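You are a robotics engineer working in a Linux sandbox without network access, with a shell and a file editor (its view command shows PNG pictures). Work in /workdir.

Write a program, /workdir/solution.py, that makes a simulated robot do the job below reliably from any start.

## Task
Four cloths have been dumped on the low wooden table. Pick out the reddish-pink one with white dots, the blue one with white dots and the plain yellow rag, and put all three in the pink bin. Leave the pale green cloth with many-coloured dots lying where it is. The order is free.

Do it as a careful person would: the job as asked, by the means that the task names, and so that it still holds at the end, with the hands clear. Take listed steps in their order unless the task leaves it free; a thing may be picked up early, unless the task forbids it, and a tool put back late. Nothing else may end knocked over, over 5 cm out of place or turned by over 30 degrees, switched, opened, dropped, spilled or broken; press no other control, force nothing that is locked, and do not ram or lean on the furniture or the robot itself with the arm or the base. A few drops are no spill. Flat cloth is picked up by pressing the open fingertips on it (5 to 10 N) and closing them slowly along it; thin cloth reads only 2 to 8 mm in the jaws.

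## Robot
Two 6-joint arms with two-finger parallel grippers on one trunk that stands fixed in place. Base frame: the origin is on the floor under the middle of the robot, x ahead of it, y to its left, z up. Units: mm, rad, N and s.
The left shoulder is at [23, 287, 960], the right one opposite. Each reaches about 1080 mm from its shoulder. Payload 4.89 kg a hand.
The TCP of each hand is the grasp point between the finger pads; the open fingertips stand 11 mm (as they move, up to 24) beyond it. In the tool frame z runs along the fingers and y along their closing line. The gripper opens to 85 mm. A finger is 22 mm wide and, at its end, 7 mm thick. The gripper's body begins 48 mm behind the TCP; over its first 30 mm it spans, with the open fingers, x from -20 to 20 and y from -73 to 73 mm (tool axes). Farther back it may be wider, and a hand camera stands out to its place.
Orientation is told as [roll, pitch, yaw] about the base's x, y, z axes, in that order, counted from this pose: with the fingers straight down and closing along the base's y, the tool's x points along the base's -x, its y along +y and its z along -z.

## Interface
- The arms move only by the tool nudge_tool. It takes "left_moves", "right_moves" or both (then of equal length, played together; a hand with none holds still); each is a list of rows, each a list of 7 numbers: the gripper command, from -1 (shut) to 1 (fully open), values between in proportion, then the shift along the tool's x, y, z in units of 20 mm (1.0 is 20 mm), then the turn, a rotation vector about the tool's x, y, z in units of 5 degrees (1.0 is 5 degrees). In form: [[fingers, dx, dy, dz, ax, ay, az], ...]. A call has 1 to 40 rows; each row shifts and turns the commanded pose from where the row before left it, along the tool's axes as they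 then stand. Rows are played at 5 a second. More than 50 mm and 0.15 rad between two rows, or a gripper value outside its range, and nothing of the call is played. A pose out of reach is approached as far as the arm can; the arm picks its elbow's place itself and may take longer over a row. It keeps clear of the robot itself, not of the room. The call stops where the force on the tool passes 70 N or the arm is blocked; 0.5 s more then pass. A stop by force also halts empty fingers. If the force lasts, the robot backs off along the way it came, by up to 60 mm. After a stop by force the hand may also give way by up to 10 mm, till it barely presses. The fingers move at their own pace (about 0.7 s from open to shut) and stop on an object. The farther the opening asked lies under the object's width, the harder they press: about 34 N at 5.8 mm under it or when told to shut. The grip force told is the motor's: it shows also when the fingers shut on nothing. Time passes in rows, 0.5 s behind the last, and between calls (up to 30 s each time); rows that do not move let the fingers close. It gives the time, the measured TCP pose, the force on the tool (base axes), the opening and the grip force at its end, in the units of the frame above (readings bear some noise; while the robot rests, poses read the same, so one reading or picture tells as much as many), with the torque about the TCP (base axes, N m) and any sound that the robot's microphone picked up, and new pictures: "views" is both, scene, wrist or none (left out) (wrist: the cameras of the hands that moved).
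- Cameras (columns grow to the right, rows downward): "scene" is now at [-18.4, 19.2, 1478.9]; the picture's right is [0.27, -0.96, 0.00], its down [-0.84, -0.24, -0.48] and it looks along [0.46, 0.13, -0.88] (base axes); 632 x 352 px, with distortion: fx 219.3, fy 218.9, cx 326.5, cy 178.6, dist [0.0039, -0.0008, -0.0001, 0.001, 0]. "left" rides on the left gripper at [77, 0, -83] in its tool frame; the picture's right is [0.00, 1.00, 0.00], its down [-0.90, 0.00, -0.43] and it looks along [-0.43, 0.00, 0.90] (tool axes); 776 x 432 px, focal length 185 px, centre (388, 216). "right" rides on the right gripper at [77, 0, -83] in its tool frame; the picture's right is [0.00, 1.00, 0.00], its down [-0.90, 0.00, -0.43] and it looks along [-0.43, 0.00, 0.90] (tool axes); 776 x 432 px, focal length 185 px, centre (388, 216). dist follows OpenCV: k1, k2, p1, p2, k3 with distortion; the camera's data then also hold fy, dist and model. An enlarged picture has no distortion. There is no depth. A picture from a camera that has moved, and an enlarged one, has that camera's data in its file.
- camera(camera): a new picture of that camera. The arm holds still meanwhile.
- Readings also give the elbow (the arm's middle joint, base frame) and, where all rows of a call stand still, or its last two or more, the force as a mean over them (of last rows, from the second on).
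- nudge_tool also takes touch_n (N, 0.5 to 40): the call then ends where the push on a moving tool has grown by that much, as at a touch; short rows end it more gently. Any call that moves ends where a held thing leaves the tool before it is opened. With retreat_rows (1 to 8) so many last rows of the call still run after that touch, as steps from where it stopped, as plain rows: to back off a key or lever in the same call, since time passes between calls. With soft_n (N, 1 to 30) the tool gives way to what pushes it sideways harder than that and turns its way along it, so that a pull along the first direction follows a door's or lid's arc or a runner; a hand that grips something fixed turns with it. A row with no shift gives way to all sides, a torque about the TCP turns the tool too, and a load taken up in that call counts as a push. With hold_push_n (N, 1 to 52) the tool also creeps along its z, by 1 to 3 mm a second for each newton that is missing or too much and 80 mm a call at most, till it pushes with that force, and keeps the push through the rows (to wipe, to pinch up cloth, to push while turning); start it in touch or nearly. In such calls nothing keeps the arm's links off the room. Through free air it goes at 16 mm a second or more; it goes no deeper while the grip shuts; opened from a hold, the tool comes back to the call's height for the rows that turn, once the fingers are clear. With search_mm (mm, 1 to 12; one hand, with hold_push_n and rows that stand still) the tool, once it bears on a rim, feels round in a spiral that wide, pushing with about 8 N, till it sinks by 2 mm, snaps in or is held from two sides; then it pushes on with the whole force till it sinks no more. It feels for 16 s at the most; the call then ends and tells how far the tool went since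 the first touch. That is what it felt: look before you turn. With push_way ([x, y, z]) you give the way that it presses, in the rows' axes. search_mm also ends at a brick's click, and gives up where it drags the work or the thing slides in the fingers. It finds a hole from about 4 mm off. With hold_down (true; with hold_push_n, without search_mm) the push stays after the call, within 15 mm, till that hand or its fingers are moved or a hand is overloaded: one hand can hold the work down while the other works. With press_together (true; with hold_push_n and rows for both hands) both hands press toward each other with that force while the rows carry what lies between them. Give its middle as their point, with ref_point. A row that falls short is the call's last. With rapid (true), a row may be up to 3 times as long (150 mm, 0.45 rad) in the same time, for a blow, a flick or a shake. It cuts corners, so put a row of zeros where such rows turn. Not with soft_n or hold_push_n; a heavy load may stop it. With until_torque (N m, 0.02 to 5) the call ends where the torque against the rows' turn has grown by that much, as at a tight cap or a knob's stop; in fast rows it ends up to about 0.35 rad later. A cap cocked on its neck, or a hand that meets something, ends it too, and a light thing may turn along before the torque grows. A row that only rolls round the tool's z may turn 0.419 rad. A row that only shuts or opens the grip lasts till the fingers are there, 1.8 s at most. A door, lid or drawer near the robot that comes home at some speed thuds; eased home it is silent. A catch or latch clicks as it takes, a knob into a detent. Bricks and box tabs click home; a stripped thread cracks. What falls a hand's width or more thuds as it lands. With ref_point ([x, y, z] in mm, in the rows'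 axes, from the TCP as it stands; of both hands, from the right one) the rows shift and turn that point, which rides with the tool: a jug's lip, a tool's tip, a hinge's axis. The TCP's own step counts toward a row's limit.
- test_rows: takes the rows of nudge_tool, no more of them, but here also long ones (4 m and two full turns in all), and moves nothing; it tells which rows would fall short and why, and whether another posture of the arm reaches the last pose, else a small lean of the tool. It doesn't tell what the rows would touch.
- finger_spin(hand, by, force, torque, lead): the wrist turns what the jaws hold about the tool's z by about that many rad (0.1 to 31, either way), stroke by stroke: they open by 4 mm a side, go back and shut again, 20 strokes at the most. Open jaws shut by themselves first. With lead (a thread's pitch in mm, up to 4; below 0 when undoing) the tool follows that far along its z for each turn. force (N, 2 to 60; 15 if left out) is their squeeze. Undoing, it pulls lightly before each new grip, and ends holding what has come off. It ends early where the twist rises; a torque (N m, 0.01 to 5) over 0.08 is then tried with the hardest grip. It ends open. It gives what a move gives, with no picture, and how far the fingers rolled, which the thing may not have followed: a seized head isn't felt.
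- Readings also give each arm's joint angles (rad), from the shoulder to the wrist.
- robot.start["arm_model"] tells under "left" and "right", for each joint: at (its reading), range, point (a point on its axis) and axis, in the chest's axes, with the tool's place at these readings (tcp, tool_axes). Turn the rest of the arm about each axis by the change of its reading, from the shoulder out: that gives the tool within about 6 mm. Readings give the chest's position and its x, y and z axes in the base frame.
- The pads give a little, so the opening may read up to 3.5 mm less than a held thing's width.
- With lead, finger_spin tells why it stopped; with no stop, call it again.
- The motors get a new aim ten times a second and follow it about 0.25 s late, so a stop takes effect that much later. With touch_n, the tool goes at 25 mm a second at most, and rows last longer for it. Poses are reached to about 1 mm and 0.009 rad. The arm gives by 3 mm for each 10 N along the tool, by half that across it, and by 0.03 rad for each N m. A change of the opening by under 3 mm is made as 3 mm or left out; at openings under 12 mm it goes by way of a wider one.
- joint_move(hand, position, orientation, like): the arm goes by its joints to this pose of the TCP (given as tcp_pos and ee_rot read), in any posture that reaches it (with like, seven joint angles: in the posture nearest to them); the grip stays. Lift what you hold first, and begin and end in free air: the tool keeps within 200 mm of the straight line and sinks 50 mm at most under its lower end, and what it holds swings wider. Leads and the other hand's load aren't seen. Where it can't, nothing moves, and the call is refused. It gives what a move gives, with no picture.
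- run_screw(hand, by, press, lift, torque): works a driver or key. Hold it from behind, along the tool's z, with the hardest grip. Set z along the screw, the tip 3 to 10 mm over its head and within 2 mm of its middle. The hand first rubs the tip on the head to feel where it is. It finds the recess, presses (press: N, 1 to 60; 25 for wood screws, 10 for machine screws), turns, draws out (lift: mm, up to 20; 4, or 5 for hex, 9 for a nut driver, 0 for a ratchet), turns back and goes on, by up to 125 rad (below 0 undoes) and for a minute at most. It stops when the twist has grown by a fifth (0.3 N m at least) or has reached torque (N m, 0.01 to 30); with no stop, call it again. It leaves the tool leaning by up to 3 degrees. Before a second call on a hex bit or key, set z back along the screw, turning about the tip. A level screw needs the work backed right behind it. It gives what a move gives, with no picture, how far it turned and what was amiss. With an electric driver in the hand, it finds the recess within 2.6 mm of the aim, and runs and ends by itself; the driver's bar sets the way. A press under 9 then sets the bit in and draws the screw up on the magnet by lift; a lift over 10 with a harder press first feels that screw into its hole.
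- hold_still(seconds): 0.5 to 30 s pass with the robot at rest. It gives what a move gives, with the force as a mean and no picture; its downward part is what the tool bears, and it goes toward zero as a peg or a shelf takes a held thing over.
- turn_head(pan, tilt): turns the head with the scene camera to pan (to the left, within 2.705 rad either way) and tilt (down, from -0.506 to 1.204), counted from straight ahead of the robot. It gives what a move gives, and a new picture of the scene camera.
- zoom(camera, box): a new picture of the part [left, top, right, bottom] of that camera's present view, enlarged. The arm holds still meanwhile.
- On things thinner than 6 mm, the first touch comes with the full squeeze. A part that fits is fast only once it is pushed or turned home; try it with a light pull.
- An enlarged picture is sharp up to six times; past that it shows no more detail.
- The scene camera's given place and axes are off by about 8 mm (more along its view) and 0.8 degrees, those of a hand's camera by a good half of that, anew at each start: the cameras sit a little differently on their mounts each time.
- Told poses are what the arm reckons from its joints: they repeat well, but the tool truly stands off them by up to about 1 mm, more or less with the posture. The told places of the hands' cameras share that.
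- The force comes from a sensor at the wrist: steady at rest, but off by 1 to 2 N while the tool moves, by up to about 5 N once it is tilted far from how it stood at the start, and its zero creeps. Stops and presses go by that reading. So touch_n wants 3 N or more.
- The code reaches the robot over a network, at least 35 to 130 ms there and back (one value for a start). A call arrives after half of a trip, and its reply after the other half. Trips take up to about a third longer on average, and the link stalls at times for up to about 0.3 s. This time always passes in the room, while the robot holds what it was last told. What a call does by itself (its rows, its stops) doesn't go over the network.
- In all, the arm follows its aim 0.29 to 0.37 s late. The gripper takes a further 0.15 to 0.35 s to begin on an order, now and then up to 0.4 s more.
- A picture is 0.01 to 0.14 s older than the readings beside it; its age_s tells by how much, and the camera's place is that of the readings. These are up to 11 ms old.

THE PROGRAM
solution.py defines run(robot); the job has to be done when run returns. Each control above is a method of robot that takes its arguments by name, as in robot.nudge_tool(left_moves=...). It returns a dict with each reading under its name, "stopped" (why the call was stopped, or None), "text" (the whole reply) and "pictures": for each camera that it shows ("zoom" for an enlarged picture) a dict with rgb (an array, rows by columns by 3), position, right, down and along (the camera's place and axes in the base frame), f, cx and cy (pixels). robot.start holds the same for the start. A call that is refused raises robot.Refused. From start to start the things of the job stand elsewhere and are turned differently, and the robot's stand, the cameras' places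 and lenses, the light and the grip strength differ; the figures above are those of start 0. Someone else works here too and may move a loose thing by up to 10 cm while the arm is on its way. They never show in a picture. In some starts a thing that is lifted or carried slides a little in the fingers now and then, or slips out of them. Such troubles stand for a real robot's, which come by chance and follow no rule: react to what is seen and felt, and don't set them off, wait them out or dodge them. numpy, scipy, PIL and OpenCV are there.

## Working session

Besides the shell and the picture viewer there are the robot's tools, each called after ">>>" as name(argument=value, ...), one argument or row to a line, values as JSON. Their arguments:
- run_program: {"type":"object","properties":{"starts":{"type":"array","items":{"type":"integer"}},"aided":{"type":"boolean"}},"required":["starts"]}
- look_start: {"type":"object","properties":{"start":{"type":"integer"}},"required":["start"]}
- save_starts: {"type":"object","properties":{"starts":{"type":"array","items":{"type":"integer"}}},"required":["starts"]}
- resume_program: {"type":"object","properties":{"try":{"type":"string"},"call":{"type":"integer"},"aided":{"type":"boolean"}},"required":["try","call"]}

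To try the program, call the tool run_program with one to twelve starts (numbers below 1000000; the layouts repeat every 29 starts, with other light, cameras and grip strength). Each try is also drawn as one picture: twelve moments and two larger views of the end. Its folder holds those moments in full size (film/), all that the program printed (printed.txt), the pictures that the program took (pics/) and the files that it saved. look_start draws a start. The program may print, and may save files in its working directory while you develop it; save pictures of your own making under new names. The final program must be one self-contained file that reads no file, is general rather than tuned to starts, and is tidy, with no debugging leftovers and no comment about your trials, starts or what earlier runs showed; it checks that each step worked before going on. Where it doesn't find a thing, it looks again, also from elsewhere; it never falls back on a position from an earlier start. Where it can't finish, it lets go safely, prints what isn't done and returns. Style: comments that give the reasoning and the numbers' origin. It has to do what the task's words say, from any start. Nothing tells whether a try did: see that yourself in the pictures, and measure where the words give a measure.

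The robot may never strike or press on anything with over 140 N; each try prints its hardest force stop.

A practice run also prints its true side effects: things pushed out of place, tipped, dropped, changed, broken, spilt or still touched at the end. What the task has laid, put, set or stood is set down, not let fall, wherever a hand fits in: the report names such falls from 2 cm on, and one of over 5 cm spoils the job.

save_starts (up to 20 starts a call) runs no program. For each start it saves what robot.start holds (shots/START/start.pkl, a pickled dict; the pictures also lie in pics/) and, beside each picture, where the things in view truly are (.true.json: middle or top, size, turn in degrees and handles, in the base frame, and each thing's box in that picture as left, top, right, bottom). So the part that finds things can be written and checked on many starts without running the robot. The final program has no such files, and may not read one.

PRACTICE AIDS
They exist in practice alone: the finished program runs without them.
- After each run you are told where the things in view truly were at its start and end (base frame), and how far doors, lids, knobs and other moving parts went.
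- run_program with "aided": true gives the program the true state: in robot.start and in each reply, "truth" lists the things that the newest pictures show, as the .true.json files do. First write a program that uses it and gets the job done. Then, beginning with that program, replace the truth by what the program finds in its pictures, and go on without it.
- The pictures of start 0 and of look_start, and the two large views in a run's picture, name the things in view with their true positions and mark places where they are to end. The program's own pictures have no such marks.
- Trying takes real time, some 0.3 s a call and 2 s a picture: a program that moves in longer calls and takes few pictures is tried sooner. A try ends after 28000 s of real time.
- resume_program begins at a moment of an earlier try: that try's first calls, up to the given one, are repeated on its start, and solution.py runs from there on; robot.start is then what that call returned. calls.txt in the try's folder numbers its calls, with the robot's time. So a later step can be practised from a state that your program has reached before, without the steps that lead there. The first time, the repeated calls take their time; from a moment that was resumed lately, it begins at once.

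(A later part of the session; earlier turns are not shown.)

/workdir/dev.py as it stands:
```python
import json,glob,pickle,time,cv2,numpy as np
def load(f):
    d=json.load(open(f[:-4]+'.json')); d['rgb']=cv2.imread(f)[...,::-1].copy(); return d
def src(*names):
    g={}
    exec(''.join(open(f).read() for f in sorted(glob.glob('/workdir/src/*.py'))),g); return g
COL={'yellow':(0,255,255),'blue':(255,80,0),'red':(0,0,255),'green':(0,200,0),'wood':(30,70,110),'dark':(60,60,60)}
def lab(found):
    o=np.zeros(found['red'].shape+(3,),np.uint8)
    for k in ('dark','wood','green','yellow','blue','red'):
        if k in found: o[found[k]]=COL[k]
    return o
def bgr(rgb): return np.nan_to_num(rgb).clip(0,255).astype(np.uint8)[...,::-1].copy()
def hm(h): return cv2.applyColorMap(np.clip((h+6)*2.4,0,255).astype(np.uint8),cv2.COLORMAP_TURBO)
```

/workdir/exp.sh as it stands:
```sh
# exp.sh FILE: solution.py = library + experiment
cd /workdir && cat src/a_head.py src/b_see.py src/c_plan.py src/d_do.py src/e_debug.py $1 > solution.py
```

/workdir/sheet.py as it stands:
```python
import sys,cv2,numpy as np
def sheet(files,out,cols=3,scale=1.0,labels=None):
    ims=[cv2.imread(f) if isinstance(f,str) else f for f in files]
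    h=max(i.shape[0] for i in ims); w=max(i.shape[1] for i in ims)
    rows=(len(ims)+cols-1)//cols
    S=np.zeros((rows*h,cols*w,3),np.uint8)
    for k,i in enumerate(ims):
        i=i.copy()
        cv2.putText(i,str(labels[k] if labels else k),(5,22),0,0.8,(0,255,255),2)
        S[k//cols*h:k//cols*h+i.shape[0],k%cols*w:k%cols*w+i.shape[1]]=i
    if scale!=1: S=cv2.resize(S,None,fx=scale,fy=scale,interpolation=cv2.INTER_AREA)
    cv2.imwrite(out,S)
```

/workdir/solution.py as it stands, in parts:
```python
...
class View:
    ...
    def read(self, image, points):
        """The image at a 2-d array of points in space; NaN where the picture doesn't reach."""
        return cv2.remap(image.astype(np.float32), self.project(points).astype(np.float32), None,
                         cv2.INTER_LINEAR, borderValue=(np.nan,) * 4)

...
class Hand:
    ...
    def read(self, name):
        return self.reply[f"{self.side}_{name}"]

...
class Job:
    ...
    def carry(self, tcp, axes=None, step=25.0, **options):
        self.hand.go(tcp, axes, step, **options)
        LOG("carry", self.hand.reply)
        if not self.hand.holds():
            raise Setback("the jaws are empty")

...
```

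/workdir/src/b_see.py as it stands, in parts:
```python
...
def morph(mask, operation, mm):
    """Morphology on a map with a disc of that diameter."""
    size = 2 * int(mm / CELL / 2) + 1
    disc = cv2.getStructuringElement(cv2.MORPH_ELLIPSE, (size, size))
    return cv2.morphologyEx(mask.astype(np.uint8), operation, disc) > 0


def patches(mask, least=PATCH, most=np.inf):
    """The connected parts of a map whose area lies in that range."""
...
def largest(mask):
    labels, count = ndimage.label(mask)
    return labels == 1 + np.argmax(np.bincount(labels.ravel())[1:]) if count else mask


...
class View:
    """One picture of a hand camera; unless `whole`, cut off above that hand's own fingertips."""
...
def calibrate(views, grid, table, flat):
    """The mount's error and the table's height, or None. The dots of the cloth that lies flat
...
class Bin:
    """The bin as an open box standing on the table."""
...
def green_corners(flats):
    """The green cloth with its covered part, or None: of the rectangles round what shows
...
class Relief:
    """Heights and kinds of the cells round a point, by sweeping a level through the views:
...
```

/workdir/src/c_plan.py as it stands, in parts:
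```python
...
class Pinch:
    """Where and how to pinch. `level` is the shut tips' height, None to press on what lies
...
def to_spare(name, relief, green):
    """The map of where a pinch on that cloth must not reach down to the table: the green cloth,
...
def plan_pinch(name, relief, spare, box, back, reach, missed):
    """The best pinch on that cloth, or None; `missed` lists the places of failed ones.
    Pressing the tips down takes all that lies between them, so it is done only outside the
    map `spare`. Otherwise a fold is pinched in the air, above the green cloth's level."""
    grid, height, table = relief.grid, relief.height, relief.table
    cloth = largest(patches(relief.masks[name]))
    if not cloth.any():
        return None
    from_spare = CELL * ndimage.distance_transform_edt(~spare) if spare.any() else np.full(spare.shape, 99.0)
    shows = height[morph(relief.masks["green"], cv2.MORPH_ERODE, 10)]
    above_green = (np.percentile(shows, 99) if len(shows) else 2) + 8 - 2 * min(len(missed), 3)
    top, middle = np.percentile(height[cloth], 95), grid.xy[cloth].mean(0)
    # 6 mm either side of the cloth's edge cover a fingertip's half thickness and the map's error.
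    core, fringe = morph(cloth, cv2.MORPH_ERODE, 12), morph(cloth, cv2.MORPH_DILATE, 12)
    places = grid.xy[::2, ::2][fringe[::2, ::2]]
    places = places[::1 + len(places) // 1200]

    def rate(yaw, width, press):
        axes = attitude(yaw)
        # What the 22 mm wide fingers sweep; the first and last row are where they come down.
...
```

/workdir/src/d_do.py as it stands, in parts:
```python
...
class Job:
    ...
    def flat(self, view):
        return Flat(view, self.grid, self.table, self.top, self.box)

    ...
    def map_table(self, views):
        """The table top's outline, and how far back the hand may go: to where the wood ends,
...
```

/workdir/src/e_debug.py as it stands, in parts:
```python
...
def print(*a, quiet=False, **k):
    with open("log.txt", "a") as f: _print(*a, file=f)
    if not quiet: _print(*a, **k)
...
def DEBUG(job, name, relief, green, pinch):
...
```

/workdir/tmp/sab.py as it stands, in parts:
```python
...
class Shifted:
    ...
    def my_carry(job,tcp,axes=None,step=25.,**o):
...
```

```bash
cd /workdir && cat t6.py tmp/sab.py gm.py; ls runs* tries* 2>/dev/null | head -50
```

```text
# replay picks of recorded runs through the planner: t6.py run:pick ...
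from dev import *
from sheet import sheet
import os,sys,re
G=src(); globals().update(G)
os.system('rm -f tmp/plan* tmp/hang* tmp/log.txt')
for arg in sys.argv[1:]:
    run_,k=arg.split(':'); k=int(k); r=f'/workdir/runs/{run_}'
    L=[load(f) for f in sorted(glob.glob(r+'/pics/*left.png'))]
    log=open(r+'/log.txt').read()
    n=re.findall(r'pinch (\w+) \[',log)[k]; fd=re.findall(r'found (\{.*\})\npinch',log)[k]
    spot=[float(x) for x in re.search(n+r"': \(\[ *([-\d.]+) *, *([-\d.]+)",fd).groups()]
    st=pickle.load(open(f'/workdir/shots/1/start.pkl','rb'))
    class Rb: start=st
    j=Job(Rb); j.table=455.
    V=[View(p) for p in L[2:6]]; j.map_table(V[:1])
    j.mount,j.table=calibrate(V[2:]+V[:2],j.grid,455.,j.flat(V[2]).masks['green'])
    i=[i for i in range(7,len(L)-2) if all(abs(L[q]['position'][2]-765)<12 for q in (i,i+1,i+2))][k]
    j.box=find_bin(View(L[i-1],j.mount),j.table)
    fl=[j.flat(View(p,j.mount)) for p in L[i:i+3]]
    Rl=Relief(fl,spot,j.box); sp=to_spare(n,Rl,green_corners(fl))
    p=plan_pinch(n,Rl,sp,j.box,j.back,j.reach,[])
    os.chdir('/workdir/tmp')
    if p: DEBUG(j,n,Rl,sp,p); print(arg,n,np.round(p.xy),round(np.degrees(p.yaw)),p.width,p.level,round(p.drift),np.round(j.box.centre),round(np.degrees(j.box.yaw)))
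    else: print(arg,'none')
os.chdir('/workdir')
sheet(sorted(glob.glob('tmp/plan*')),'v/a.jpg',3,0.62)

PLAN={(-17.7, 6.0, 1477.3): ('slip', 'yellow', 3, 0.5), (-21.8, 15.4, 1475.3): ('slip', 'blue', 2, 1.0), (-19.5, 6.3, 1475.9): ('rim', 'blue', 0), (-4.5, 21.3, 1494.9): ('slip', 'red', 2, 1.0), (-19.0, 18.8, 1478.5): ('rim', 'red', 0), (-3.0, 17.0, 1495.5): ('rim', 'yellow', 0), (-15.2, 48.8, 1497.2): ('shift', 'yellow', 'descend', (0, 70)), (-7.4, 37.0, 1498.8): ('shift', 'blue', 'put2', (60, -50)), (-8.9, -16.3, 1487.8): ('shift', 'yellow', 'put3', (0, -80)), (-4.9, -7.8, 1491.1): ('shift', 'red', 'descend', (0, 40)), (-11.8, 36.8, 1492.9): ('rim', 'red', 25), (-8.0, 21.8, 1490.5): ('slip', 'red', 1, 1.0)}
import copy
class Shifted:
    def __init__(s,robot): s.r=robot; s.d=np.zeros(3); s.start=robot.start; s.Refused=robot.Refused
    def __getattr__(s,n):
        def call(**k):
            out=dict(getattr(s.r,n)(**k))
            for a in ('left_tcp_pos','right_tcp_pos'):
                if a in out: out[a]=np.round(np.array(out[a])-s.d,1).tolist()
            out['pictures']={c:{**p,'position':np.array(p['position'])-s.d} for c,p in (out.get('pictures') or {}).items()}
            return out
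        return call
_run=run
def run(robot):
    p=min(PLAN.items(),key=lambda kv:np.linalg.norm(np.array(kv[0])-robot.start['pictures']['scene']['position']))[1]
    print('SAB',p); R=Shifted(robot); S={'name':None,'k':0,'done':False,'job':None}
    pick,carry,move=Job.pick,Job.carry,Hand.move
    def drop(h):
        S['done']=True; print('DROP at',h.tcp); h.set_jaws(25.); h.set_jaws(0.)
    def shift(job):
        S['done']=True; d=np.array([*p[3],0.]); print('SHIFT',d)
        for h in (job.hand,job.watcher):
            keep=h.reply; move(h,h.tcp+d,step=25); h.reply=keep
        R.d=d
    def my_pick(job,name,spot):
        S.update(name=name,k=0,job=job); return pick(job,name,spot)
    def my_carry(job,tcp,axes=None,step=25.,**o):
        S['k']+=1; h=job.hand
        if not S['done'] and S['name']==p[1]:
            if p[0]=='slip' and S['k']==p[2]:
                h.go(h.tcp+(np.array(tcp)-h.tcp)*p[3],step=step); drop(h)
            if p[0]=='rim' and axes is not None:
                pts=np.linspace(h.tcp,np.array(tcp,float),200); i=np.argmax(job.box.outside(pts[:,:2])<p[2])
                h.go(pts[i],step=step); drop(h); raise Setback('dropped')
            if p[0]=='shift' and p[2]=='put2' and axes is not None and tcp[2]<job.table+160: shift(job)
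        return carry(job,tcp,axes,step,**o)
    def my_move(h,tcp,axes=None,step=40.,**o):
        if not S['done'] and S['name']==p[1] and p[0]=='shift' and 'touch_n' in o:
            if (p[2]=='descend' and h.width>0) or (p[2]=='put3' and h.width==0): shift(S['job'])
        return move(h,tcp,axes,step,**o)
    Job.pick,Job.carry,Hand.move=my_pick,my_carry,my_move
    _run(R)
# green before / after, from a run's own pictures
from dev import *
from sheet import sheet
import sys,os
G=src(); globals().update(G)
outs=[]
for r in sorted(glob.glob(f'runs/{sys.argv[1]}*')):
    fs=sorted(glob.glob(r+'/pics/*_left.png'))
    V=[(f,load(f)) for f in fs]
    hi=[(f,p) for f,p in V if p['position'][2]>880 and abs(p['along'][1])<0.02 and 250<p['position'][1]<520]
    a,b=View(hi[1][1]),View(hi[-1][1])
    grid=Grid(a.position,300); top=np.ones(grid.size[::-1],bool)
    ims=[];cs=[]
    for v in (a,b):
        fl=Flat(v,grid,456,top,None); c=green_corners([fl]); cs.append(c)
        ims.append(bgr(v.read(v.rgb,grid.at(456))))
    for im in ims: cv2.polylines(im,[np.rint((cs[0]-grid.origin)/2).astype(np.int32)],True,(255,255,255))
    print(r,np.round(cs[1].mean(0)-cs[0].mean(0)),os.path.basename(hi[-1][0]))
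    o=f'tmp/g_{os.path.basename(r)}.png'; cv2.imwrite(o,ims[1]); outs.append(o)
sheet(outs,'v/a.jpg',6 if len(outs)>4 else 4,1.0,[o[6:-4] for o in outs])
runs:
002_start1
003_start1
004_start1
005_start1
006_start11
006_start13
006_start7
006_start8
007_start11
007_start13
007_start18
007_start2
007_start7
007_start8
008_start1
008_start13
008_start7
008_start8
009_start1
010_start1
011_start0
011_start10
011_start11
011_start12
011_start16
011_start2
011_start3
011_start4
011_start42
011_start5
011_start6
011_start9
012_start1
012_start10
012_start11
012_start12
012_start13
012_start2
012_start3
012_start4
012_start5
012_start6
012_start7
012_start9
```

View /workdir/v/a.jpg

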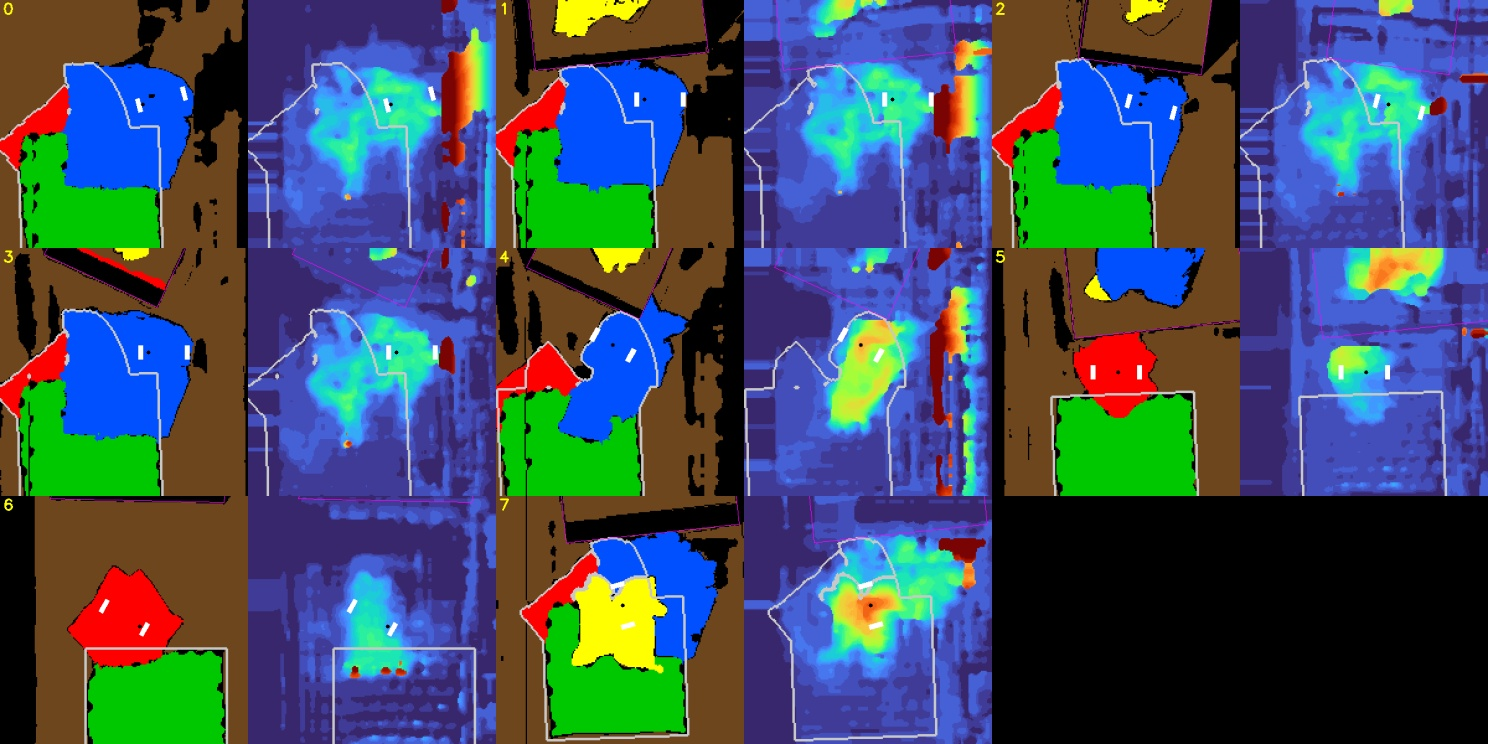

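```bash
cd /workdir && cat runs/012_start1/log.txt | cut -c1-220; ls runs/012_start1/pics | grep png | tr '\n' ' '; cat dev.py sheet.py pics.py
```

```text
SAB ('slip', 'yellow', 3, 0.5)
   found {'yellow': ([723.84, 401.68]), 'blue': ([796.91, 334.55]), 'red': ([620.67, 363.02])}
pinch yellow [732. 374.] -30 60.0 51.55 0 table 454.4 back 970 green [716. 481.] bin [688.  -6.] 119
   agree 0.97
   agree 0.88
   shut (27.3, [731.4, 372.9, 530.6], 'F', -0.2, 'w', 1.9, 31.3, '', [])
   carry (29.4, [731.5, 373.1, 601.1], 'F', -1.6, 'w', 1.9, 30.6, '', [])
   green bare 0.0
   carry (32.0, [730.7, 373.0, 689.7], 'F', -0.8, 'w', 1.9, 31.3, '', [])
DROP at [731.3 372.1 717.9]
   carry (37.3, [731.2, 373.0, 744.7], 'F', -0.7, 'w', 0.0, 24.1, '', [])
Trying again: the jaws are empty.
   found {'yellow': ([718.87, 360.76]), 'blue': ([787.75, 355.65]), 'red': ([594.41, 388.14])}
pinch yellow [715. 341.] -90 82.0 None 3 table 454.4 back 970 green [716. 482.] bin [691.  -4.] 119
   agree 0.96
   touch h 5.01
   agree 0.54
   shut (63.1, [718.2, 339.8, 484.2], 'F', 8.0, 'w', 9.3, 30.6, '', [])
   carry (65.5, [717.7, 339.8, 551.0], 'F', -1.2, 'w', 9.3, 29.9, '', [])
   green bare 88.0
   carry (68.0, [718.0, 339.7, 644.0], 'F', -1.0, 'w', 9.3, 29.6, '', [])
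   carry (70.0, [718.5, 339.6, 744.5], 'F', -0.3, 'w', 9.3, 30.5, '', [])
   hang (set(), (70.09985828878365), (290.09985828878365))
   carry (72.0, [718.4, 339.4, 834.5], 'F', -0.8, 'w', 9.3, 30.0, '', [])
   hang ({'blue', 'red', 'yellow'}, (114.09985828878365), (380.09985828878365))
   carry (73.7, [718.5, 339.4, 880.1], 'F', -0.9, 'w', 9.3, 29.4, '', [])
   hang ({'blue', 'red', 'yellow'}, (161.69985828878367), (425.6998582887837))
   put (([691.27,  -4.24, 509.18]), ([0.  , 0.  , 0.51]), ([691.27,  -4.24]), (2.0847659187637735))
   carry (78.4, [691.1, -4.8, 879.7], 'F', -0.4, 'w', 8.7, 28.9, '', [])
   bin moved 10.48
   carry (82.2, [690.7, -3.9, 603.8], 'F', -0.2, 'w', 8.7, 29.0, '', [])
   bin moved 9.98
   down (87.0, [690.2, -3.6, 509.3], 'F', 0.9, 'w', 8.7, 28.7, '', [])
   bin moved 8.77
Done: the three cloths are in the bin.
000_left.png 000_right.png 000_scene.png 003_left.png 005_left.png 008_left.png 010_left.png 012_left.png 015_left.png 016_right.png 017_right.png 019_left.png 021_left.png 024_left.png 025_right.png 027_right.png 028_left.png 031_left.png 034_left.png 044_left.png 045_right.png 048_left.png 050_left.png 052_left.png 053_right.png 056_right.png 057_left.png 060_left.png 064_left.png 068_right.png 069_zoom.png 071_right.png 072_zoom.png 074_right.png 075_zoom.png 076_right.png 079_right.png 081_right.png 084_right.png 089_left.png 090_right.png 092_left.png 093_right.png 096_left.png 097_right.png import json,glob,pickle,time,cv2,numpy as np
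def load(f):
    d=json.load(open(f[:-4]+'.json')); d['rgb']=cv2.imread(f)[...,::-1].copy(); return d
def src(*names):
    g={}
    exec(''.join(open(f).read() for f in sorted(glob.glob('/workdir/src/*.py'))),g); return g
COL={'yellow':(0,255,255),'blue':(255,80,0),'red':(0,0,255),'green':(0,200,0),'wood':(30,70,110),'dark':(60,60,60)}
def lab(found):
    o=np.zeros(found['red'].shape+(3,),np.uint8)
    for k in ('dark','wood','green','yellow','blue','red'):
        if k in found: o[found[k]]=COL[k]
    return o
def bgr(rgb): return np.nan_to_num(rgb).clip(0,255).astype(np.uint8)[...,::-1].copy()
def hm(h): return cv2.applyColorMap(np.clip((h+6)*2.4,0,255).astype(np.uint8),cv2.COLORMAP_TURBO)
import sys,cv2,numpy as np
def sheet(files,out,cols=3,scale=1.0,labels=None):
    ims=[cv2.imread(f) if isinstance(f,str) else f for f in files]
    h=max(i.shape[0] for i in ims); w=max(i.shape[1] for i in ims)
    rows=(len(ims)+cols-1)//cols
    S=np.zeros((rows*h,cols*w,3),np.uint8)
    for k,i in enumerate(ims):
        i=i.copy()
        cv2.putText(i,str(labels[k] if labels else k),(5,22),0,0.8,(0,255,255),2)
        S[k//cols*h:k//cols*h+i.shape[0],k%cols*w:k%cols*w+i.shape[1]]=i
    if scale!=1: S=cv2.resize(S,None,fx=scale,fy=scale,interpolation=cv2.INTER_AREA)
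    cv2.imwrite(out,S)
import sys,glob
from sheet import *
f=sorted(glob.glob(f'runs/{sys.argv[1]}*/pics/*.png'));f=[x for x in f if not '000_' in x]
if len(sys.argv)>2: f=f[int(sys.argv[2]):int(sys.argv[3])]
sheet(f,'v/a.jpg',4,0.55,[x.split('/')[-1][:-4] for x in f])
```

```bash
cd /workdir && cat > t10.py <<'E'
from dev import *
from sheet import sheet
import os,sys,re
G=src(); globals().update(G)
r='/workdir/runs/012_start1'
L=[load(f) for f in sorted(glob.glob(r+'/pics/*left.png'))]
st=pickle.load(open(f'/workdir/shots/1/start.pkl','rb'))
class Rb: start=st
j=Job(Rb); j.table=455.
V=[View(p) for p in L[2:6]]; j.map_table(V[:1])
j.mount,j.table=calibrate(V[2:]+V[:2],j.grid,455.,j.flat(V[2]).masks['green'])
idx=[i for i in range(7,len(L)-2) if all(abs(L[q]['position'][2]-765)<12 for q in (i,i+1,i+2))]
print(idx,[np.round(p['position']) for p in L])
i=idx[1]
j.box=Bin([691,-4],np.radians(119),j.table)
fl=[j.flat(View(p,j.mount)) for p in L[i:i+3]]
Rl=Relief(fl,[718.87, 360.76],j.box); sp=to_spare('yellow',Rl,green_corners(fl))
p=plan_pinch('yellow',Rl,sp,j.box,j.back,j.reach,[])
print(p and vars(p))
os.chdir('tmp'); os.system('rm -f plan*')
DEBUG(j,'yellow',Rl,sp,p or Pinch(np.array([718,360.]),0,60,0,0))
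y=largest(patches(Rl.masks['yellow'])); print(np.percentile(Rl.height[y],[5,25,50,75,95,100]))
shows = Rl.height[morph(Rl.masks["green"], cv2.MORPH_ERODE, 10)]; print(np.percentile(shows,[50,90,95,99,100]))
os.chdir('..')
sheet(glob.glob('tmp/plan*')+[bgr(L[i+k]['rgb']) for k in range(3)],'v/a.jpg',2,0.9)
E
python3 t10.py
```

```text
[7, 14] [array([571., 264., 877.]), array([642., 325., 877.]), array([672., 438., 909.]), array([701., 428., 768.]), array([571., 497., 769.]), array([702., 568., 768.]), array([674., 438., 906.]), array([715., 333., 766.]), array([714., 474., 765.]), array([654., 403., 764.]), array([665., 412., 678.]), array([665., 413., 614.]), array([666., 413., 685.]), array([672., 437., 906.]), array([709., 291., 765.]), array([709., 433., 764.]), array([649., 361., 766.]), array([716., 417., 678.]), array([717., 417., 555.]), array([719., 418., 635.]), array([660.,  -4., 906.]), array([673., 438., 904.]), array([656.,  -6., 905.])]
None
[15. 27. 36. 57. 72. 78.]
[ 6. 12. 15. 72. 93.]
```

View /workdir/v/a.jpg

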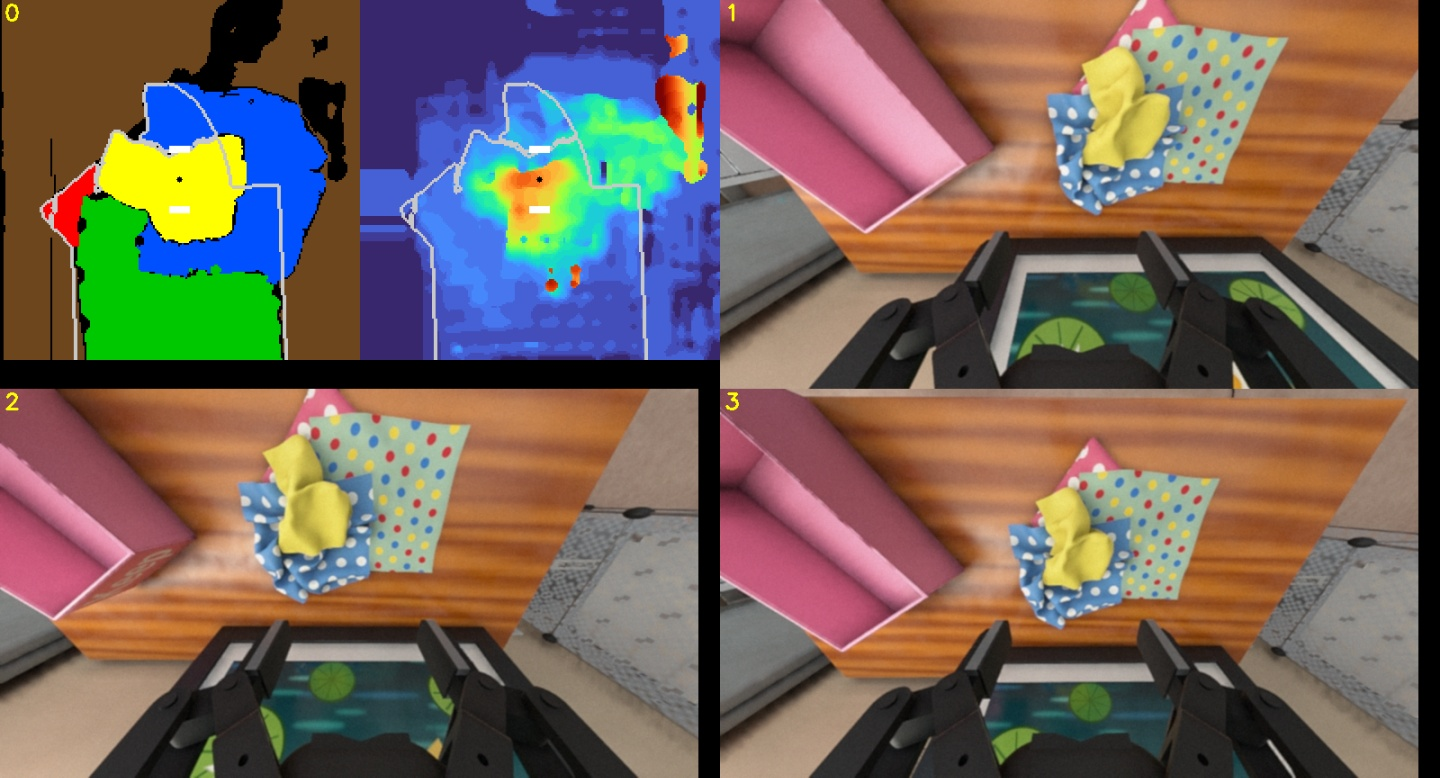

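```bash
cd /workdir && python3 - <<'E'
import re
p='src/c_plan.py'; s=open(p).read()
old='''    above_green = (np.percentile(shows, 99) if len(shows) else 2) + 8 - 2 * min(len(missed), 3)
'''
new='''    # The green cloth lies flat but for a hump over the red one; anything higher is a false match.
    above_green = min(np.percentile(shows, 95) if len(shows) else 2, 20) + 10 - 2 * min(len(missed), 3)
'''
assert old in s; open(p,'w').write(s.replace(old,new))
p='tmp/sab.py'; s=open(p).read()
s=s.replace("('slip', 'yellow', 3, 0.5)","('slip', 'yellow', 4, 0.5)").replace("('slip', 'blue', 2, 1.0)","('slip', 'blue', 3, 1.0)").replace("('slip', 'red', 2, 1.0)","('slip', 'red', 3, 1.0)")
s=s.replace("Job.pick","Job.pinch").replace("def my_carry(job,tcp,axes=None,step=25.,**o)","def my_carry(job,tcp,axes=None,step=25.)").replace("return carry(job,tcp,axes,step,**o)","return carry(job,tcp,axes,step)")
open(p,'w').write(s)
E
python3 t10.py; sh exp.sh tmp/sab.py; tail -32 solution.py | head -5
```

```text
[7, 14] [array([571., 264., 877.]), array([642., 325., 877.]), array([672., 438., 909.]), array([701., 428., 768.]), array([571., 497., 769.]), array([702., 568., 768.]), array([674., 438., 906.]), array([715., 333., 766.]), array([714., 474., 765.]), array([654., 403., 764.]), array([665., 412., 678.]), array([665., 413., 614.]), array([666., 413., 685.]), array([672., 437., 906.]), array([709., 291., 765.]), array([709., 433., 764.]), array([649., 361., 766.]), array([716., 417., 678.]), array([717., 417., 555.]), array([719., 418., 635.]), array([660.,  -4., 906.]), array([673., 438., 904.]), array([656.,  -6., 905.])]
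{'xy': array([690.87, 364.76]), 'yaw': np.float64(0.5235987755982988), 'width': 60.0, 'level': np.float64(44.95), 'drift': np.float64(0.0)}
[15. 27. 36. 57. 72. 78.]
[ 6. 12. 15. 72. 93.]
            return out
        return call
_run=run
def run(robot):
    p=min(PLAN.items(),key=lambda kv:np.linalg.norm(np.array(kv[0])-robot.start['pictures']['scene']['position']))[1]
```

>>> run_program(
  starts=[1,7,9,13,2,3,5,10],
  aided=true,
)

```text
start 1: the program ran to its end; ended at 208 s after 174 calls; force stops 0; side effects: none; picture: runs/013_start1/film.png
truly, at the start (base frame, mm): cotton square middle [670.0, 400.0, 458.0], its own corners [[679.0, 292.0, 456.0], [684.0, 297.0, 458.0], [680.0, 299.0, 459.0], [675.0, 299.0, 462.0]], 27% lying open; keep bin middle [696.0, 2.0, 505.0], turned 120.0 degrees; cotton square middle [774.0, 360.0, 471.0], its own corners [[674.0, 460.0, 461.0], [674.0, 264.0, 456.0], [867.0, 340.0, 456.0], [842.0, 465.0, 456.0]], 42% lying open; cleaning rag middle [719.0, 402.0, 491.0], its own corners [[644.0, 476.0, 468.0], [668.0, 340.0, 460.0], [783.0, 340.0, 491.0], [783.0, 482.0, 457.0]], 46% lying open; painting cloth middle [718.0, 478.0, 458.0], its own corners [[833.0, 588.0, 456.0], [615.0, 593.0, 456.0], [608.0, 374.0, 462.0], [825.0, 368.0, 456.0]], 100% lying open; framed picture middle [1031.0, 435.0, 872.0], turned -90.0 degrees
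truly, at the end (base frame, mm): cotton square middle [717.0, 7.0, 496.0], its own corners [[657.0, -87.0, 482.0], [691.0, -37.0, 508.0], [682.0, -33.0, 522.0], [674.0, -35.0, 533.0]], 20% lying open; keep bin middle [696.0, 2.0, 505.0], turned 120.0 degrees; cotton square middle [672.0, -14.0, 483.0], its own corners [[666.0, 26.0, 460.0], [718.0, -19.0, 467.0], [740.0, 38.0, 460.0], [689.0, 57.0, 466.0]], 17% lying open; cleaning rag middle [697.0, -5.0, 465.0], its own corners [[695.0, 28.0, 459.0], [648.0, -49.0, 459.0], [751.0, -49.0, 459.0], [724.0, 74.0, 459.0]], 40% lying open; framed picture middle [1031.0, 435.0, 872.0], turned -90.0 degrees; painting cloth middle [719.0, 475.0, 456.0], its own corners [[830.0, 588.0, 456.0], [612.0, 588.0, 456.0], [612.0, 368.0, 457.0], [829.0, 368.0, 456.0]], 100% lying open
SAB ('slip', 'yellow', 4, 0.5)
DROP at [732.  374.4 728.9]
Trying again: the cloth has slipped out.
Done: the three cloths are in the bin.

start 7: the program ran to its end; ended at 183 s after 164 calls; force stops 0; side effects: none; picture: runs/013_start7/film.png
truly, at the start (base frame, mm): cotton square middle [670.0, 400.0, 458.0], its own corners [[679.0, 292.0, 456.0], [684.0, 297.0, 458.0], [680.0, 299.0, 459.0], [675.0, 299.0, 462.0]], 27% lying open; keep bin middle [673.0, -11.0, 505.0], turned 91.0 degrees; cotton square middle [774.0, 360.0, 471.0], its own corners [[674.0, 460.0, 461.0], [674.0, 264.0, 456.0], [867.0, 340.0, 456.0], [842.0, 465.0, 456.0]], 42% lying open; cleaning rag middle [719.0, 402.0, 491.0], its own corners [[644.0, 476.0, 468.0], [668.0, 340.0, 460.0], [783.0, 340.0, 491.0], [783.0, 482.0, 457.0]], 46% lying open; painting cloth middle [718.0, 478.0, 458.0], its own corners [[833.0, 588.0, 456.0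], [615.0, 593.0, 456.0], [608.0, 374.0, 462.0], [825.0, 368.0, 456.0]], 100% lying open
truly, at the end (base frame, mm): cotton square middle [702.0, 14.0, 491.0], its own corners [[611.0, -70.0, 483.0], [658.0, -17.0, 511.0], [651.0, -6.0, 512.0], [650.0, -9.0, 515.0]], 26% lying open; keep bin middle [673.0, -11.0, 505.0], turned 91.0 degrees; cotton square middle [655.0, -12.0, 480.0], its own corners [[661.0, 45.0, 465.0], [676.0, -59.0, 459.0], [759.0, -4.0, 459.0], [711.0, -8.0, 466.0]], 18% lying open; framed picture middle [1031.0, 435.0, 872.0], turned -90.0 degrees; painting cloth middle [718.0, 475.0, 456.0], its own corners [[831.0, 587.0, 456.0], [613.0, 590.0, 456.0], [609.0, 370.0, 457.0], [827.0, 367.0, 456.0]], 100% lying open
SAB ('shift', 'yellow', 'descend', (0, 70))
SHIFT [ 0. 70.  0.]
Trying again: the yellow cloth seems to have been moved.
Not done: the green cloth is no longer where it lay.

start 9: the program ran to its end; ended at 179 s after 149 calls; force stops 0; side effects: none; picture: runs/013_start9/film.png
truly, at the start (base frame, mm): cotton square middle [670.0, 400.0, 458.0], its own corners [[679.0, 292.0, 456.0], [684.0, 297.0, 458.0], [680.0, 299.0, 459.0], [675.0, 299.0, 462.0]], 27% lying open; keep bin middle [803.0, -67.0, 505.0], turned -172.0 degrees; cotton square middle [774.0, 360.0, 471.0], its own corners [[674.0, 460.0, 461.0], [674.0, 264.0, 456.0], [867.0, 340.0, 456.0], [842.0, 465.0, 456.0]], 42% lying open; cleaning rag middle [719.0, 402.0, 491.0], its own corners [[644.0, 476.0, 468.0], [668.0, 340.0, 460.0], [783.0, 340.0, 491.0], [783.0, 482.0, 457.0]], 46% lying open
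truly, at the end (base frame, mm): cotton square middle [799.0, -111.0, 491.0], its own corners [[752.0, -12.0, 462.0], [792.0, -51.0, 496.0], [803.0, -46.0, 511.0], [802.0, -47.0, 529.0]], 22% lying open; keep bin middle [803.0, -67.0, 505.0], turned -172.0 degrees; cotton square middle [846.0, -122.0, 475.0], its own corners [[863.0, -170.0, 459.0], [870.0, -40.0, 460.0], [816.0, -137.0, 460.0], [824.0, -160.0, 461.0]], 20% lying open; cleaning rag middle [801.0, -51.0, 470.0], its own corners [[766.0, -9.0, 459.0], [733.0, -53.0, 460.0], [779.0, -155.0, 459.0], [834.0, -52.0, 460.0]], 35% lying open; framed picture middle [1031.0, 435.0, 872.0], turned -90.0 degrees; painting cloth middle [718.0, 476.0, 456.0], its own corners [[831.0, 588.0, 456.0], [613.0, 591.0, 456.0], [609.0, 371.0, 457.0], [827.0, 368.0, 456.0]], 100% lying open
SAB ('shift', 'blue', 'put2', (60, -50))
SHIFT [ 60. -50.   0.]
Trying again: the hand did not arrive.
Trying again: the hand did not arrive.
Trying again: the hand did not arrive.
Trying again: the hand did not arrive.
Trying again: the hand did not arrive.
Trying again: the hand did not arrive.
Trying again: the hand did not arrive.
Trying again: the hand did not arrive.
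Trying again: the hand did not arrive.
Trying again: the hand did not arrive.
Not done: the green cloth is no longer where it lay.

start 13: the program ran to its end; ended at 204 s after 168 calls; force stops 0; side effects: none; picture: runs/013_start13/film.png
truly, at the start (base frame, mm): cotton square middle [670.0, 400.0, 458.0], its own corners [[679.0, 292.0, 456.0], [684.0, 297.0, 457.0], [680.0, 299.0, 459.0], [675.0, 299.0, 462.0]], 27% lying open; keep bin middle [769.0, 165.0, 505.0], turned -96.0 degrees; cotton square middle [774.0, 360.0, 471.0], its own corners [[674.0, 460.0, 461.0], [676.0, 278.0, 456.0], [867.0, 340.0, 456.0], [842.0, 465.0, 456.0]], 41% lying open; cleaning rag middle [719.0, 404.0, 490.0], its own corners [[646.0, 478.0, 464.0], [669.0, 340.0, 460.0], [780.0, 334.0, 487.0], [780.0, 483.0, 457.0]], 45% lying open; painting cloth middle [718.0, 478.0, 458.0], its own corners [[833.0, 588.0, 456.0], [615.0, 593.0, 456.0], [608.0, 374.0, 462.0], [825.0, 369.0, 456.0]], 100% lying open; framed picture middle [1031.0, 435.0, 872.0], turned -90.0 degrees
truly, at the end (base frame, mm): cotton square middle [794.0, 104.0, 486.0], its own corners [[838.0, 146.0, 477.0], [828.0, 143.0, 477.0], [839.0, 133.0, 498.0], [849.0, 115.0, 515.0]], 11% lying open; keep bin middle [769.0, 165.0, 505.0], turned -96.0 degrees; cotton square middle [746.0, 151.0, 479.0], its own corners [[753.0, 99.0, 459.0], [783.0, 147.0, 463.0], [773.0, 157.0, 478.0], [662.0, 225.0, 459.0]], 23% lying open; cleaning rag middle [744.0, 163.0, 464.0], its own corners [[733.0, 114.0, 460.0], [776.0, 110.0, 459.0], [832.0, 160.0, 459.0], [747.0, 233.0, 460.0]], 34% lying open; framed picture middle [1031.0, 435.0, 872.0], turned -90.0 degrees; painting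 cloth middle [718.0, 477.0, 456.0], its own corners [[831.0, 588.0, 456.0], [613.0, 592.0, 456.0], [609.0, 372.0, 457.0], [827.0, 368.0, 456.0]], 100% lying open
SAB ('rim', 'red', 25)
DROP at [694.9 297.7 744.4]
Trying again: dropped.
Done: the three cloths are in the bin.

start 2: the program ran to its end; ended at 205 s after 169 calls; force stops 0; side effects: none; picture: runs/013_start2/film.png
truly, at the start (base frame, mm): cotton square middle [720.0, 400.0, 458.0], its own corners [[729.0, 292.0, 456.0], [734.0, 297.0, 458.0], [730.0, 299.0, 459.0], [725.0, 299.0, 462.0]], 27% lying open; keep bin middle [842.0, 87.0, 505.0], turned -155.0 degrees; cotton square middle [824.0, 360.0, 471.0], its own corners [[724.0, 460.0, 461.0], [724.0, 264.0, 456.0], [917.0, 340.0, 456.0], [892.0, 465.0, 456.0]], 42% lying open; cleaning rag middle [769.0, 402.0, 491.0], its own corners [[694.0, 476.0, 468.0], [718.0, 340.0, 460.0], [833.0, 340.0, 491.0], [833.0, 482.0, 457.0]], 46% lying open; painting cloth middle [768.0, 478.0, 458.0], its own corners [[883.0, 588.0, 456.0], [665.0, 593.0, 456.0], [658.0, 374.0, 462.0], [875.0, 368.0, 456.0]], 100% lying open; framed picture middle [1081.0, 435.0, 872.0], turned -90.0 degrees
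truly, at the end (base frame, mm): cotton square middle [858.0, 98.0, 496.0], its own corners [[772.0, 31.0, 459.0], [820.0, 73.0, 519.0], [842.0, 63.0, 522.0], [837.0, 69.0, 520.0]], 22% lying open; keep bin middle [842.0, 87.0, 505.0], turned -155.0 degrees; cotton square middle [834.0, 112.0, 483.0], its own corners [[883.0, 111.0, 465.0], [818.0, 130.0, 469.0], [899.0, 73.0, 459.0], [836.0, 100.0, 471.0]], 20% lying open; cleaning rag middle [836.0, 106.0, 465.0], its own corners [[796.0, 118.0, 459.0], [792.0, 67.0, 461.0], [834.0, 15.0, 459.0], [859.0, 120.0, 459.0]], 30% lying open; framed picture middle [1081.0, 435.0, 872.0], turned -90.0 degrees; painting cloth middle [768.0, 469.0, 456.0], its own corners [[879.0, 583.0, 456.0], [661.0, 583.0, 456.0], [661.0, 362.0, 457.0], [879.0, 363.0, 456.0]], 100% lying open
SAB ('slip', 'blue', 3, 1.0)
DROP at [873.  327.4 661. ]
Trying again: the cloth has slipped out.
Done: the three cloths are in the bin.

start 3: the program ran to its end; ended at 237 s after 200 calls; force stops 0; side effects: none; picture: runs/013_start3/film.png
truly, at the start (base frame, mm): cotton square middle [720.0, 350.0, 458.0], its own corners [[729.0, 242.0, 456.0], [734.0, 247.0, 458.0], [730.0, 249.0, 459.0], [725.0, 249.0, 462.0]], 27% lying open; keep bin middle [764.0, 5.0, 505.0], turned -23.0 degrees; cotton square middle [824.0, 310.0, 471.0], its own corners [[724.0, 410.0, 461.0], [724.0, 214.0, 456.0], [917.0, 290.0, 456.0], [892.0, 415.0, 456.0]], 42% lying open; cleaning rag middle [769.0, 352.0, 491.0], its own corners [[694.0, 426.0, 468.0], [718.0, 290.0, 460.0], [833.0, 290.0, 491.0], [833.0, 432.0, 457.0]], 46% lying open; painting cloth middle [768.0, 428.0, 458.0], its own corners [[883.0, 538.0, 456.0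], [665.0, 543.0, 456.0], [658.0, 324.0, 462.0], [875.0, 318.0, 456.0]], 100% lying open
truly, at the end (base frame, mm): cotton square middle [773.0, -34.0, 500.0], its own corners [[816.0, 24.0, 459.0], [818.0, 41.0, 477.0], [793.0, 31.0, 510.0], [771.0, 30.0, 517.0]], 14% lying open; keep bin middle [764.0, 5.0, 505.0], turned -23.0 degrees; cotton square middle [751.0, -32.0, 478.0], its own corners [[728.0, 37.0, 464.0], [759.0, -6.0, 473.0], [755.0, -32.0, 479.0], [825.0, -10.0, 460.0]], 27% lying open; cleaning rag middle [756.0, -10.0, 465.0], its own corners [[792.0, 17.0, 459.0], [818.0, -54.0, 460.0], [817.0, 43.0, 459.0], [657.0, -2.0, 469.0]], 41% lying open; framed picture middle [1081.0, 385.0, 872.0], turned -90.0 degrees; painting cloth middle [769.0, 423.0, 456.0], its own corners [[881.0, 537.0, 456.0], [663.0, 537.0, 456.0], [662.0, 317.0, 457.0], [880.0, 317.0, 456.0]], 100% lying open
SAB ('rim', 'blue', 0)
DROP at [832.5 124.1 923.5]
Trying again: dropped.
Trying again: the blue cloth seems to have been moved.
Done: the three cloths are in the bin.

start 5: the program ran to its end; ended at 242 s after 202 calls; force stops 0; side effects: none; picture: runs/013_start5/film.png
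truly, at the start (base frame, mm): cotton square middle [670.0, 450.0, 458.0], its own corners [[679.0, 342.0, 456.0], [684.0, 347.0, 458.0], [680.0, 349.0, 459.0], [675.0, 349.0, 462.0]], 27% lying open; keep bin middle [796.0, -67.0, 505.0], turned -89.0 degrees; cotton square middle [774.0, 410.0, 471.0], its own corners [[673.0, 511.0, 461.0], [674.0, 314.0, 456.0], [867.0, 391.0, 456.0], [842.0, 515.0, 456.0]], 42% lying open; cleaning rag middle [719.0, 452.0, 491.0], its own corners [[644.0, 526.0, 468.0], [668.0, 391.0, 460.0], [783.0, 390.0, 491.0], [783.0, 532.0, 457.0]], 46% lying open; framed picture middle [1031.0, 485.0, 872.0], turned -90.0 degrees; painting cloth middle [718.0, 528.0, 458.0], its own corners [[832.0, 638.0, 456.0], [615.0, 643.0, 456.0], [608.0, 425.0, 462.0], [824.0, 419.0, 456.0]], 100% lying open
truly, at the end (base frame, mm): cotton square middle [828.0, -68.0, 499.0], its own corners [[875.0, -97.0, 467.0], [808.0, -91.0, 513.0], [732.0, -56.0, 534.0], [727.0, -66.0, 510.0]], 18% lying open; keep bin middle [796.0, -67.0, 505.0], turned -89.0 degrees; cotton square middle [780.0, -81.0, 479.0], its own corners [[788.0, -37.0, 466.0], [793.0, -128.0, 459.0], [857.0, -67.0, 459.0], [816.0, -29.0, 463.0]], 23% lying open; cleaning rag middle [771.0, -74.0, 466.0], its own corners [[740.0, -104.0, 459.0], [795.0, -123.0, 459.0], [850.0, -81.0, 459.0], [776.0, -26.0, 460.0]], 26% lying open; framed picture middle [1031.0, 485.0, 872.0], turned -90.0 degrees; painting cloth middle [718.0, 525.0, 456.0], its own corners [[831.0, 638.0, 456.0], [613.0, 640.0, 456.0], [610.0, 420.0, 457.0], [828.0, 418.0, 456.0]], 100% lying open
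SAB ('rim', 'red', 0)
DROP at [764.3  27.  919. ]
Trying again: dropped.
Trying again: the pinch missed the red cloth.
Done: the three cloths are in the bin.

start 10: the program ran to its end; ended at 184 s after 153 calls; force stops 0; side effects: none; picture: runs/013_start10/film.png
truly, at the start (base frame, mm): cotton square middle [670.0, 400.0, 458.0], its own corners [[679.0, 292.0, 456.0], [684.0, 297.0, 458.0], [680.0, 299.0, 459.0], [675.0, 299.0, 462.0]], 27% lying open; keep bin middle [757.0, -52.0, 505.0], turned 129.0 degrees; cotton square middle [774.0, 360.0, 471.0], its own corners [[674.0, 460.0, 461.0], [674.0, 264.0, 456.0], [867.0, 340.0, 456.0], [842.0, 465.0, 456.0]], 42% lying open; cleaning rag middle [719.0, 402.0, 491.0], its own corners [[644.0, 476.0, 468.0], [668.0, 340.0, 460.0], [783.0, 340.0, 491.0], [783.0, 482.0, 457.0]], 46% lying open; framed picture middle [1031.0, 435.0, 872.0], turned -90.0 degrees; painting cloth middle [718.0, 478.0, 458.0], its own corners [[833.0, 588.0, 456.0], [615.0, 593.0, 456.0], [608.0, 374.0, 462.0], [825.0, 368.0, 456.0]], 100% lying open
truly, at the end (base frame, mm): cotton square middle [786.0, -43.0, 494.0], its own corners [[791.0, -154.0, 459.0], [758.0, -83.0, 510.0], [754.0, -87.0, 517.0], [749.0, -85.0, 527.0]], 21% lying open; keep bin middle [759.0, -56.0, 505.0], turned 130.0 degrees; cotton square middle [755.0, -59.0, 479.0], its own corners [[762.0, -89.0, 468.0], [772.0, -130.0, 465.0], [837.0, -76.0, 459.0], [802.0, -7.0, 461.0]], 17% lying open; cleaning rag middle [747.0, -77.0, 467.0], its own corners [[715.0, -117.0, 459.0], [784.0, -97.0, 460.0], [821.0, -82.0, 459.0], [745.0, -82.0, 459.0]], 30% lying open; framed picture middle [1031.0, 435.0, 872.0], turned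 -90.0 degrees; painting cloth middle [718.0, 474.0, 456.0], its own corners [[830.0, 588.0, 456.0], [612.0, 588.0, 456.0], [611.0, 368.0, 457.0], [828.0, 368.0, 456.0]], 100% lying open
SAB ('shift', 'yellow', 'put3', (0, -80))
SHIFT [  0. -80.   0.]
Not done: the green cloth is no longer where it lay.
```

```bash
cd /workdir && cut -c1-200 runs/013_start9/log.txt | tail -42; tail -30 runs/013_start9/calls.txt | cut -c1-200
```

```text
Trying again: the hand did not arrive.
Trying again: the hand did not arrive.
Trying again: the hand did not arrive.
Trying again: the hand did not arrive.
Trying again: the hand did not arrive.
Trying again: the hand did not arrive.
Trying again: the hand did not arrive.
Trying again: the hand did not arrive.
   bin moved 83.11
   bin moved 2.12
   found {'red': ([593.24, 405.24])}
   bin moved 2.16
pinch red [625. 361.] 45 68.0 None 31 table 455.5 back 967 bin [746. -22.] 188
   bin moved 1.0
   agree 0.96
   touch h 3.51
   agree 0.94
   shut (142.0, [605.6, 383.2, 482.9], 'F', 7.1, 'w', 4.1, 33.3, '', [])
   carry (145.2, [605.2, 383.7, 562.8], 'F', -0.9, 'w', 4.1, 34.0, '', [])
   green bare 0.0
   carry (147.0, [606.6, 383.6, 612.8], 'F', -1.0, 'w', 4.1, 33.6, '', [])
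   green bare 0.0
   carry (148.8, [605.5, 383.8, 662.7], 'F', -1.3, 'w', 4.1, 33.7, '', [])
   green bare 0.0
   carry (150.7, [605.2, 383.2, 745.8], 'F', -1.2, 'w', 4.1, 33.4, '', [])
   hang (set(), (70.28017692142407), (290.2801769214241))
   carry (152.8, [605.3, 382.7, 835.4], 'F', -1.1, 'w', 4.1, 33.9, '', [])
   hang (set(), (71.8801769214241), (379.8801769214241))
   carry (154.7, [605.8, 383.1, 923.2], 'F', -1.3, 'w', 4.1, 33.6, '', [])
   hang ({'red'}, (193.68017692142416), (467.68017692142416))
   bin moved 2.78
   put (([746.47, -21.74, 530.3 ]), ([ 0.  ,  0.  , -1.43]), ([746.47, -21.74]), (3.277623061620915))
   carry (159.4, [746.6, -22.3, 923.0], 'F', -0.2, 'w', 3.6, 33.6, '', [])
   bin moved 1.0
   carry (164.4, [746.1, -21.8, 606.4], 'F', 0.0, 'w', 3.6, 34.5, '', [])
   bin moved 3.74
   down (168.5, [745.8, -22.7, 530.3], 'F', -0.2, 'w', 3.6, 33.1, '', [])
   bin moved 3.05
   bin moved 1.35
   bin moved 1.71
   green shift 73.61
Not done: the green cloth is no longer where it lay.
120 145.2 s nudge_tool
121 145.3 s camera
122 147.0 s nudge_tool
123 147.1 s camera
124 148.8 s nudge_tool
125 148.9 s camera
126 150.7 s nudge_tool
127 150.8 s camera
128 150.9 s zoom
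129 152.8 s nudge_tool
130 152.8 s camera
131 153.0 s zoom
132 154.7 s nudge_tool
133 154.8 s camera
134 154.9 s zoom
135 155.0 s camera
136 159.4 s nudge_tool
137 159.5 s camera
138 164.4 s nudge_tool
139 164.5 s camera
140 168.5 s nudge_tool
141 168.6 s camera
142 170.2 s nudge_tool
143 171.4 s nudge_tool
144 174.3 s nudge_tool
145 174.4 s camera
146 174.5 s camera
147 178.4 s nudge_tool
148 178.5 s camera
149 178.6 s camera
```

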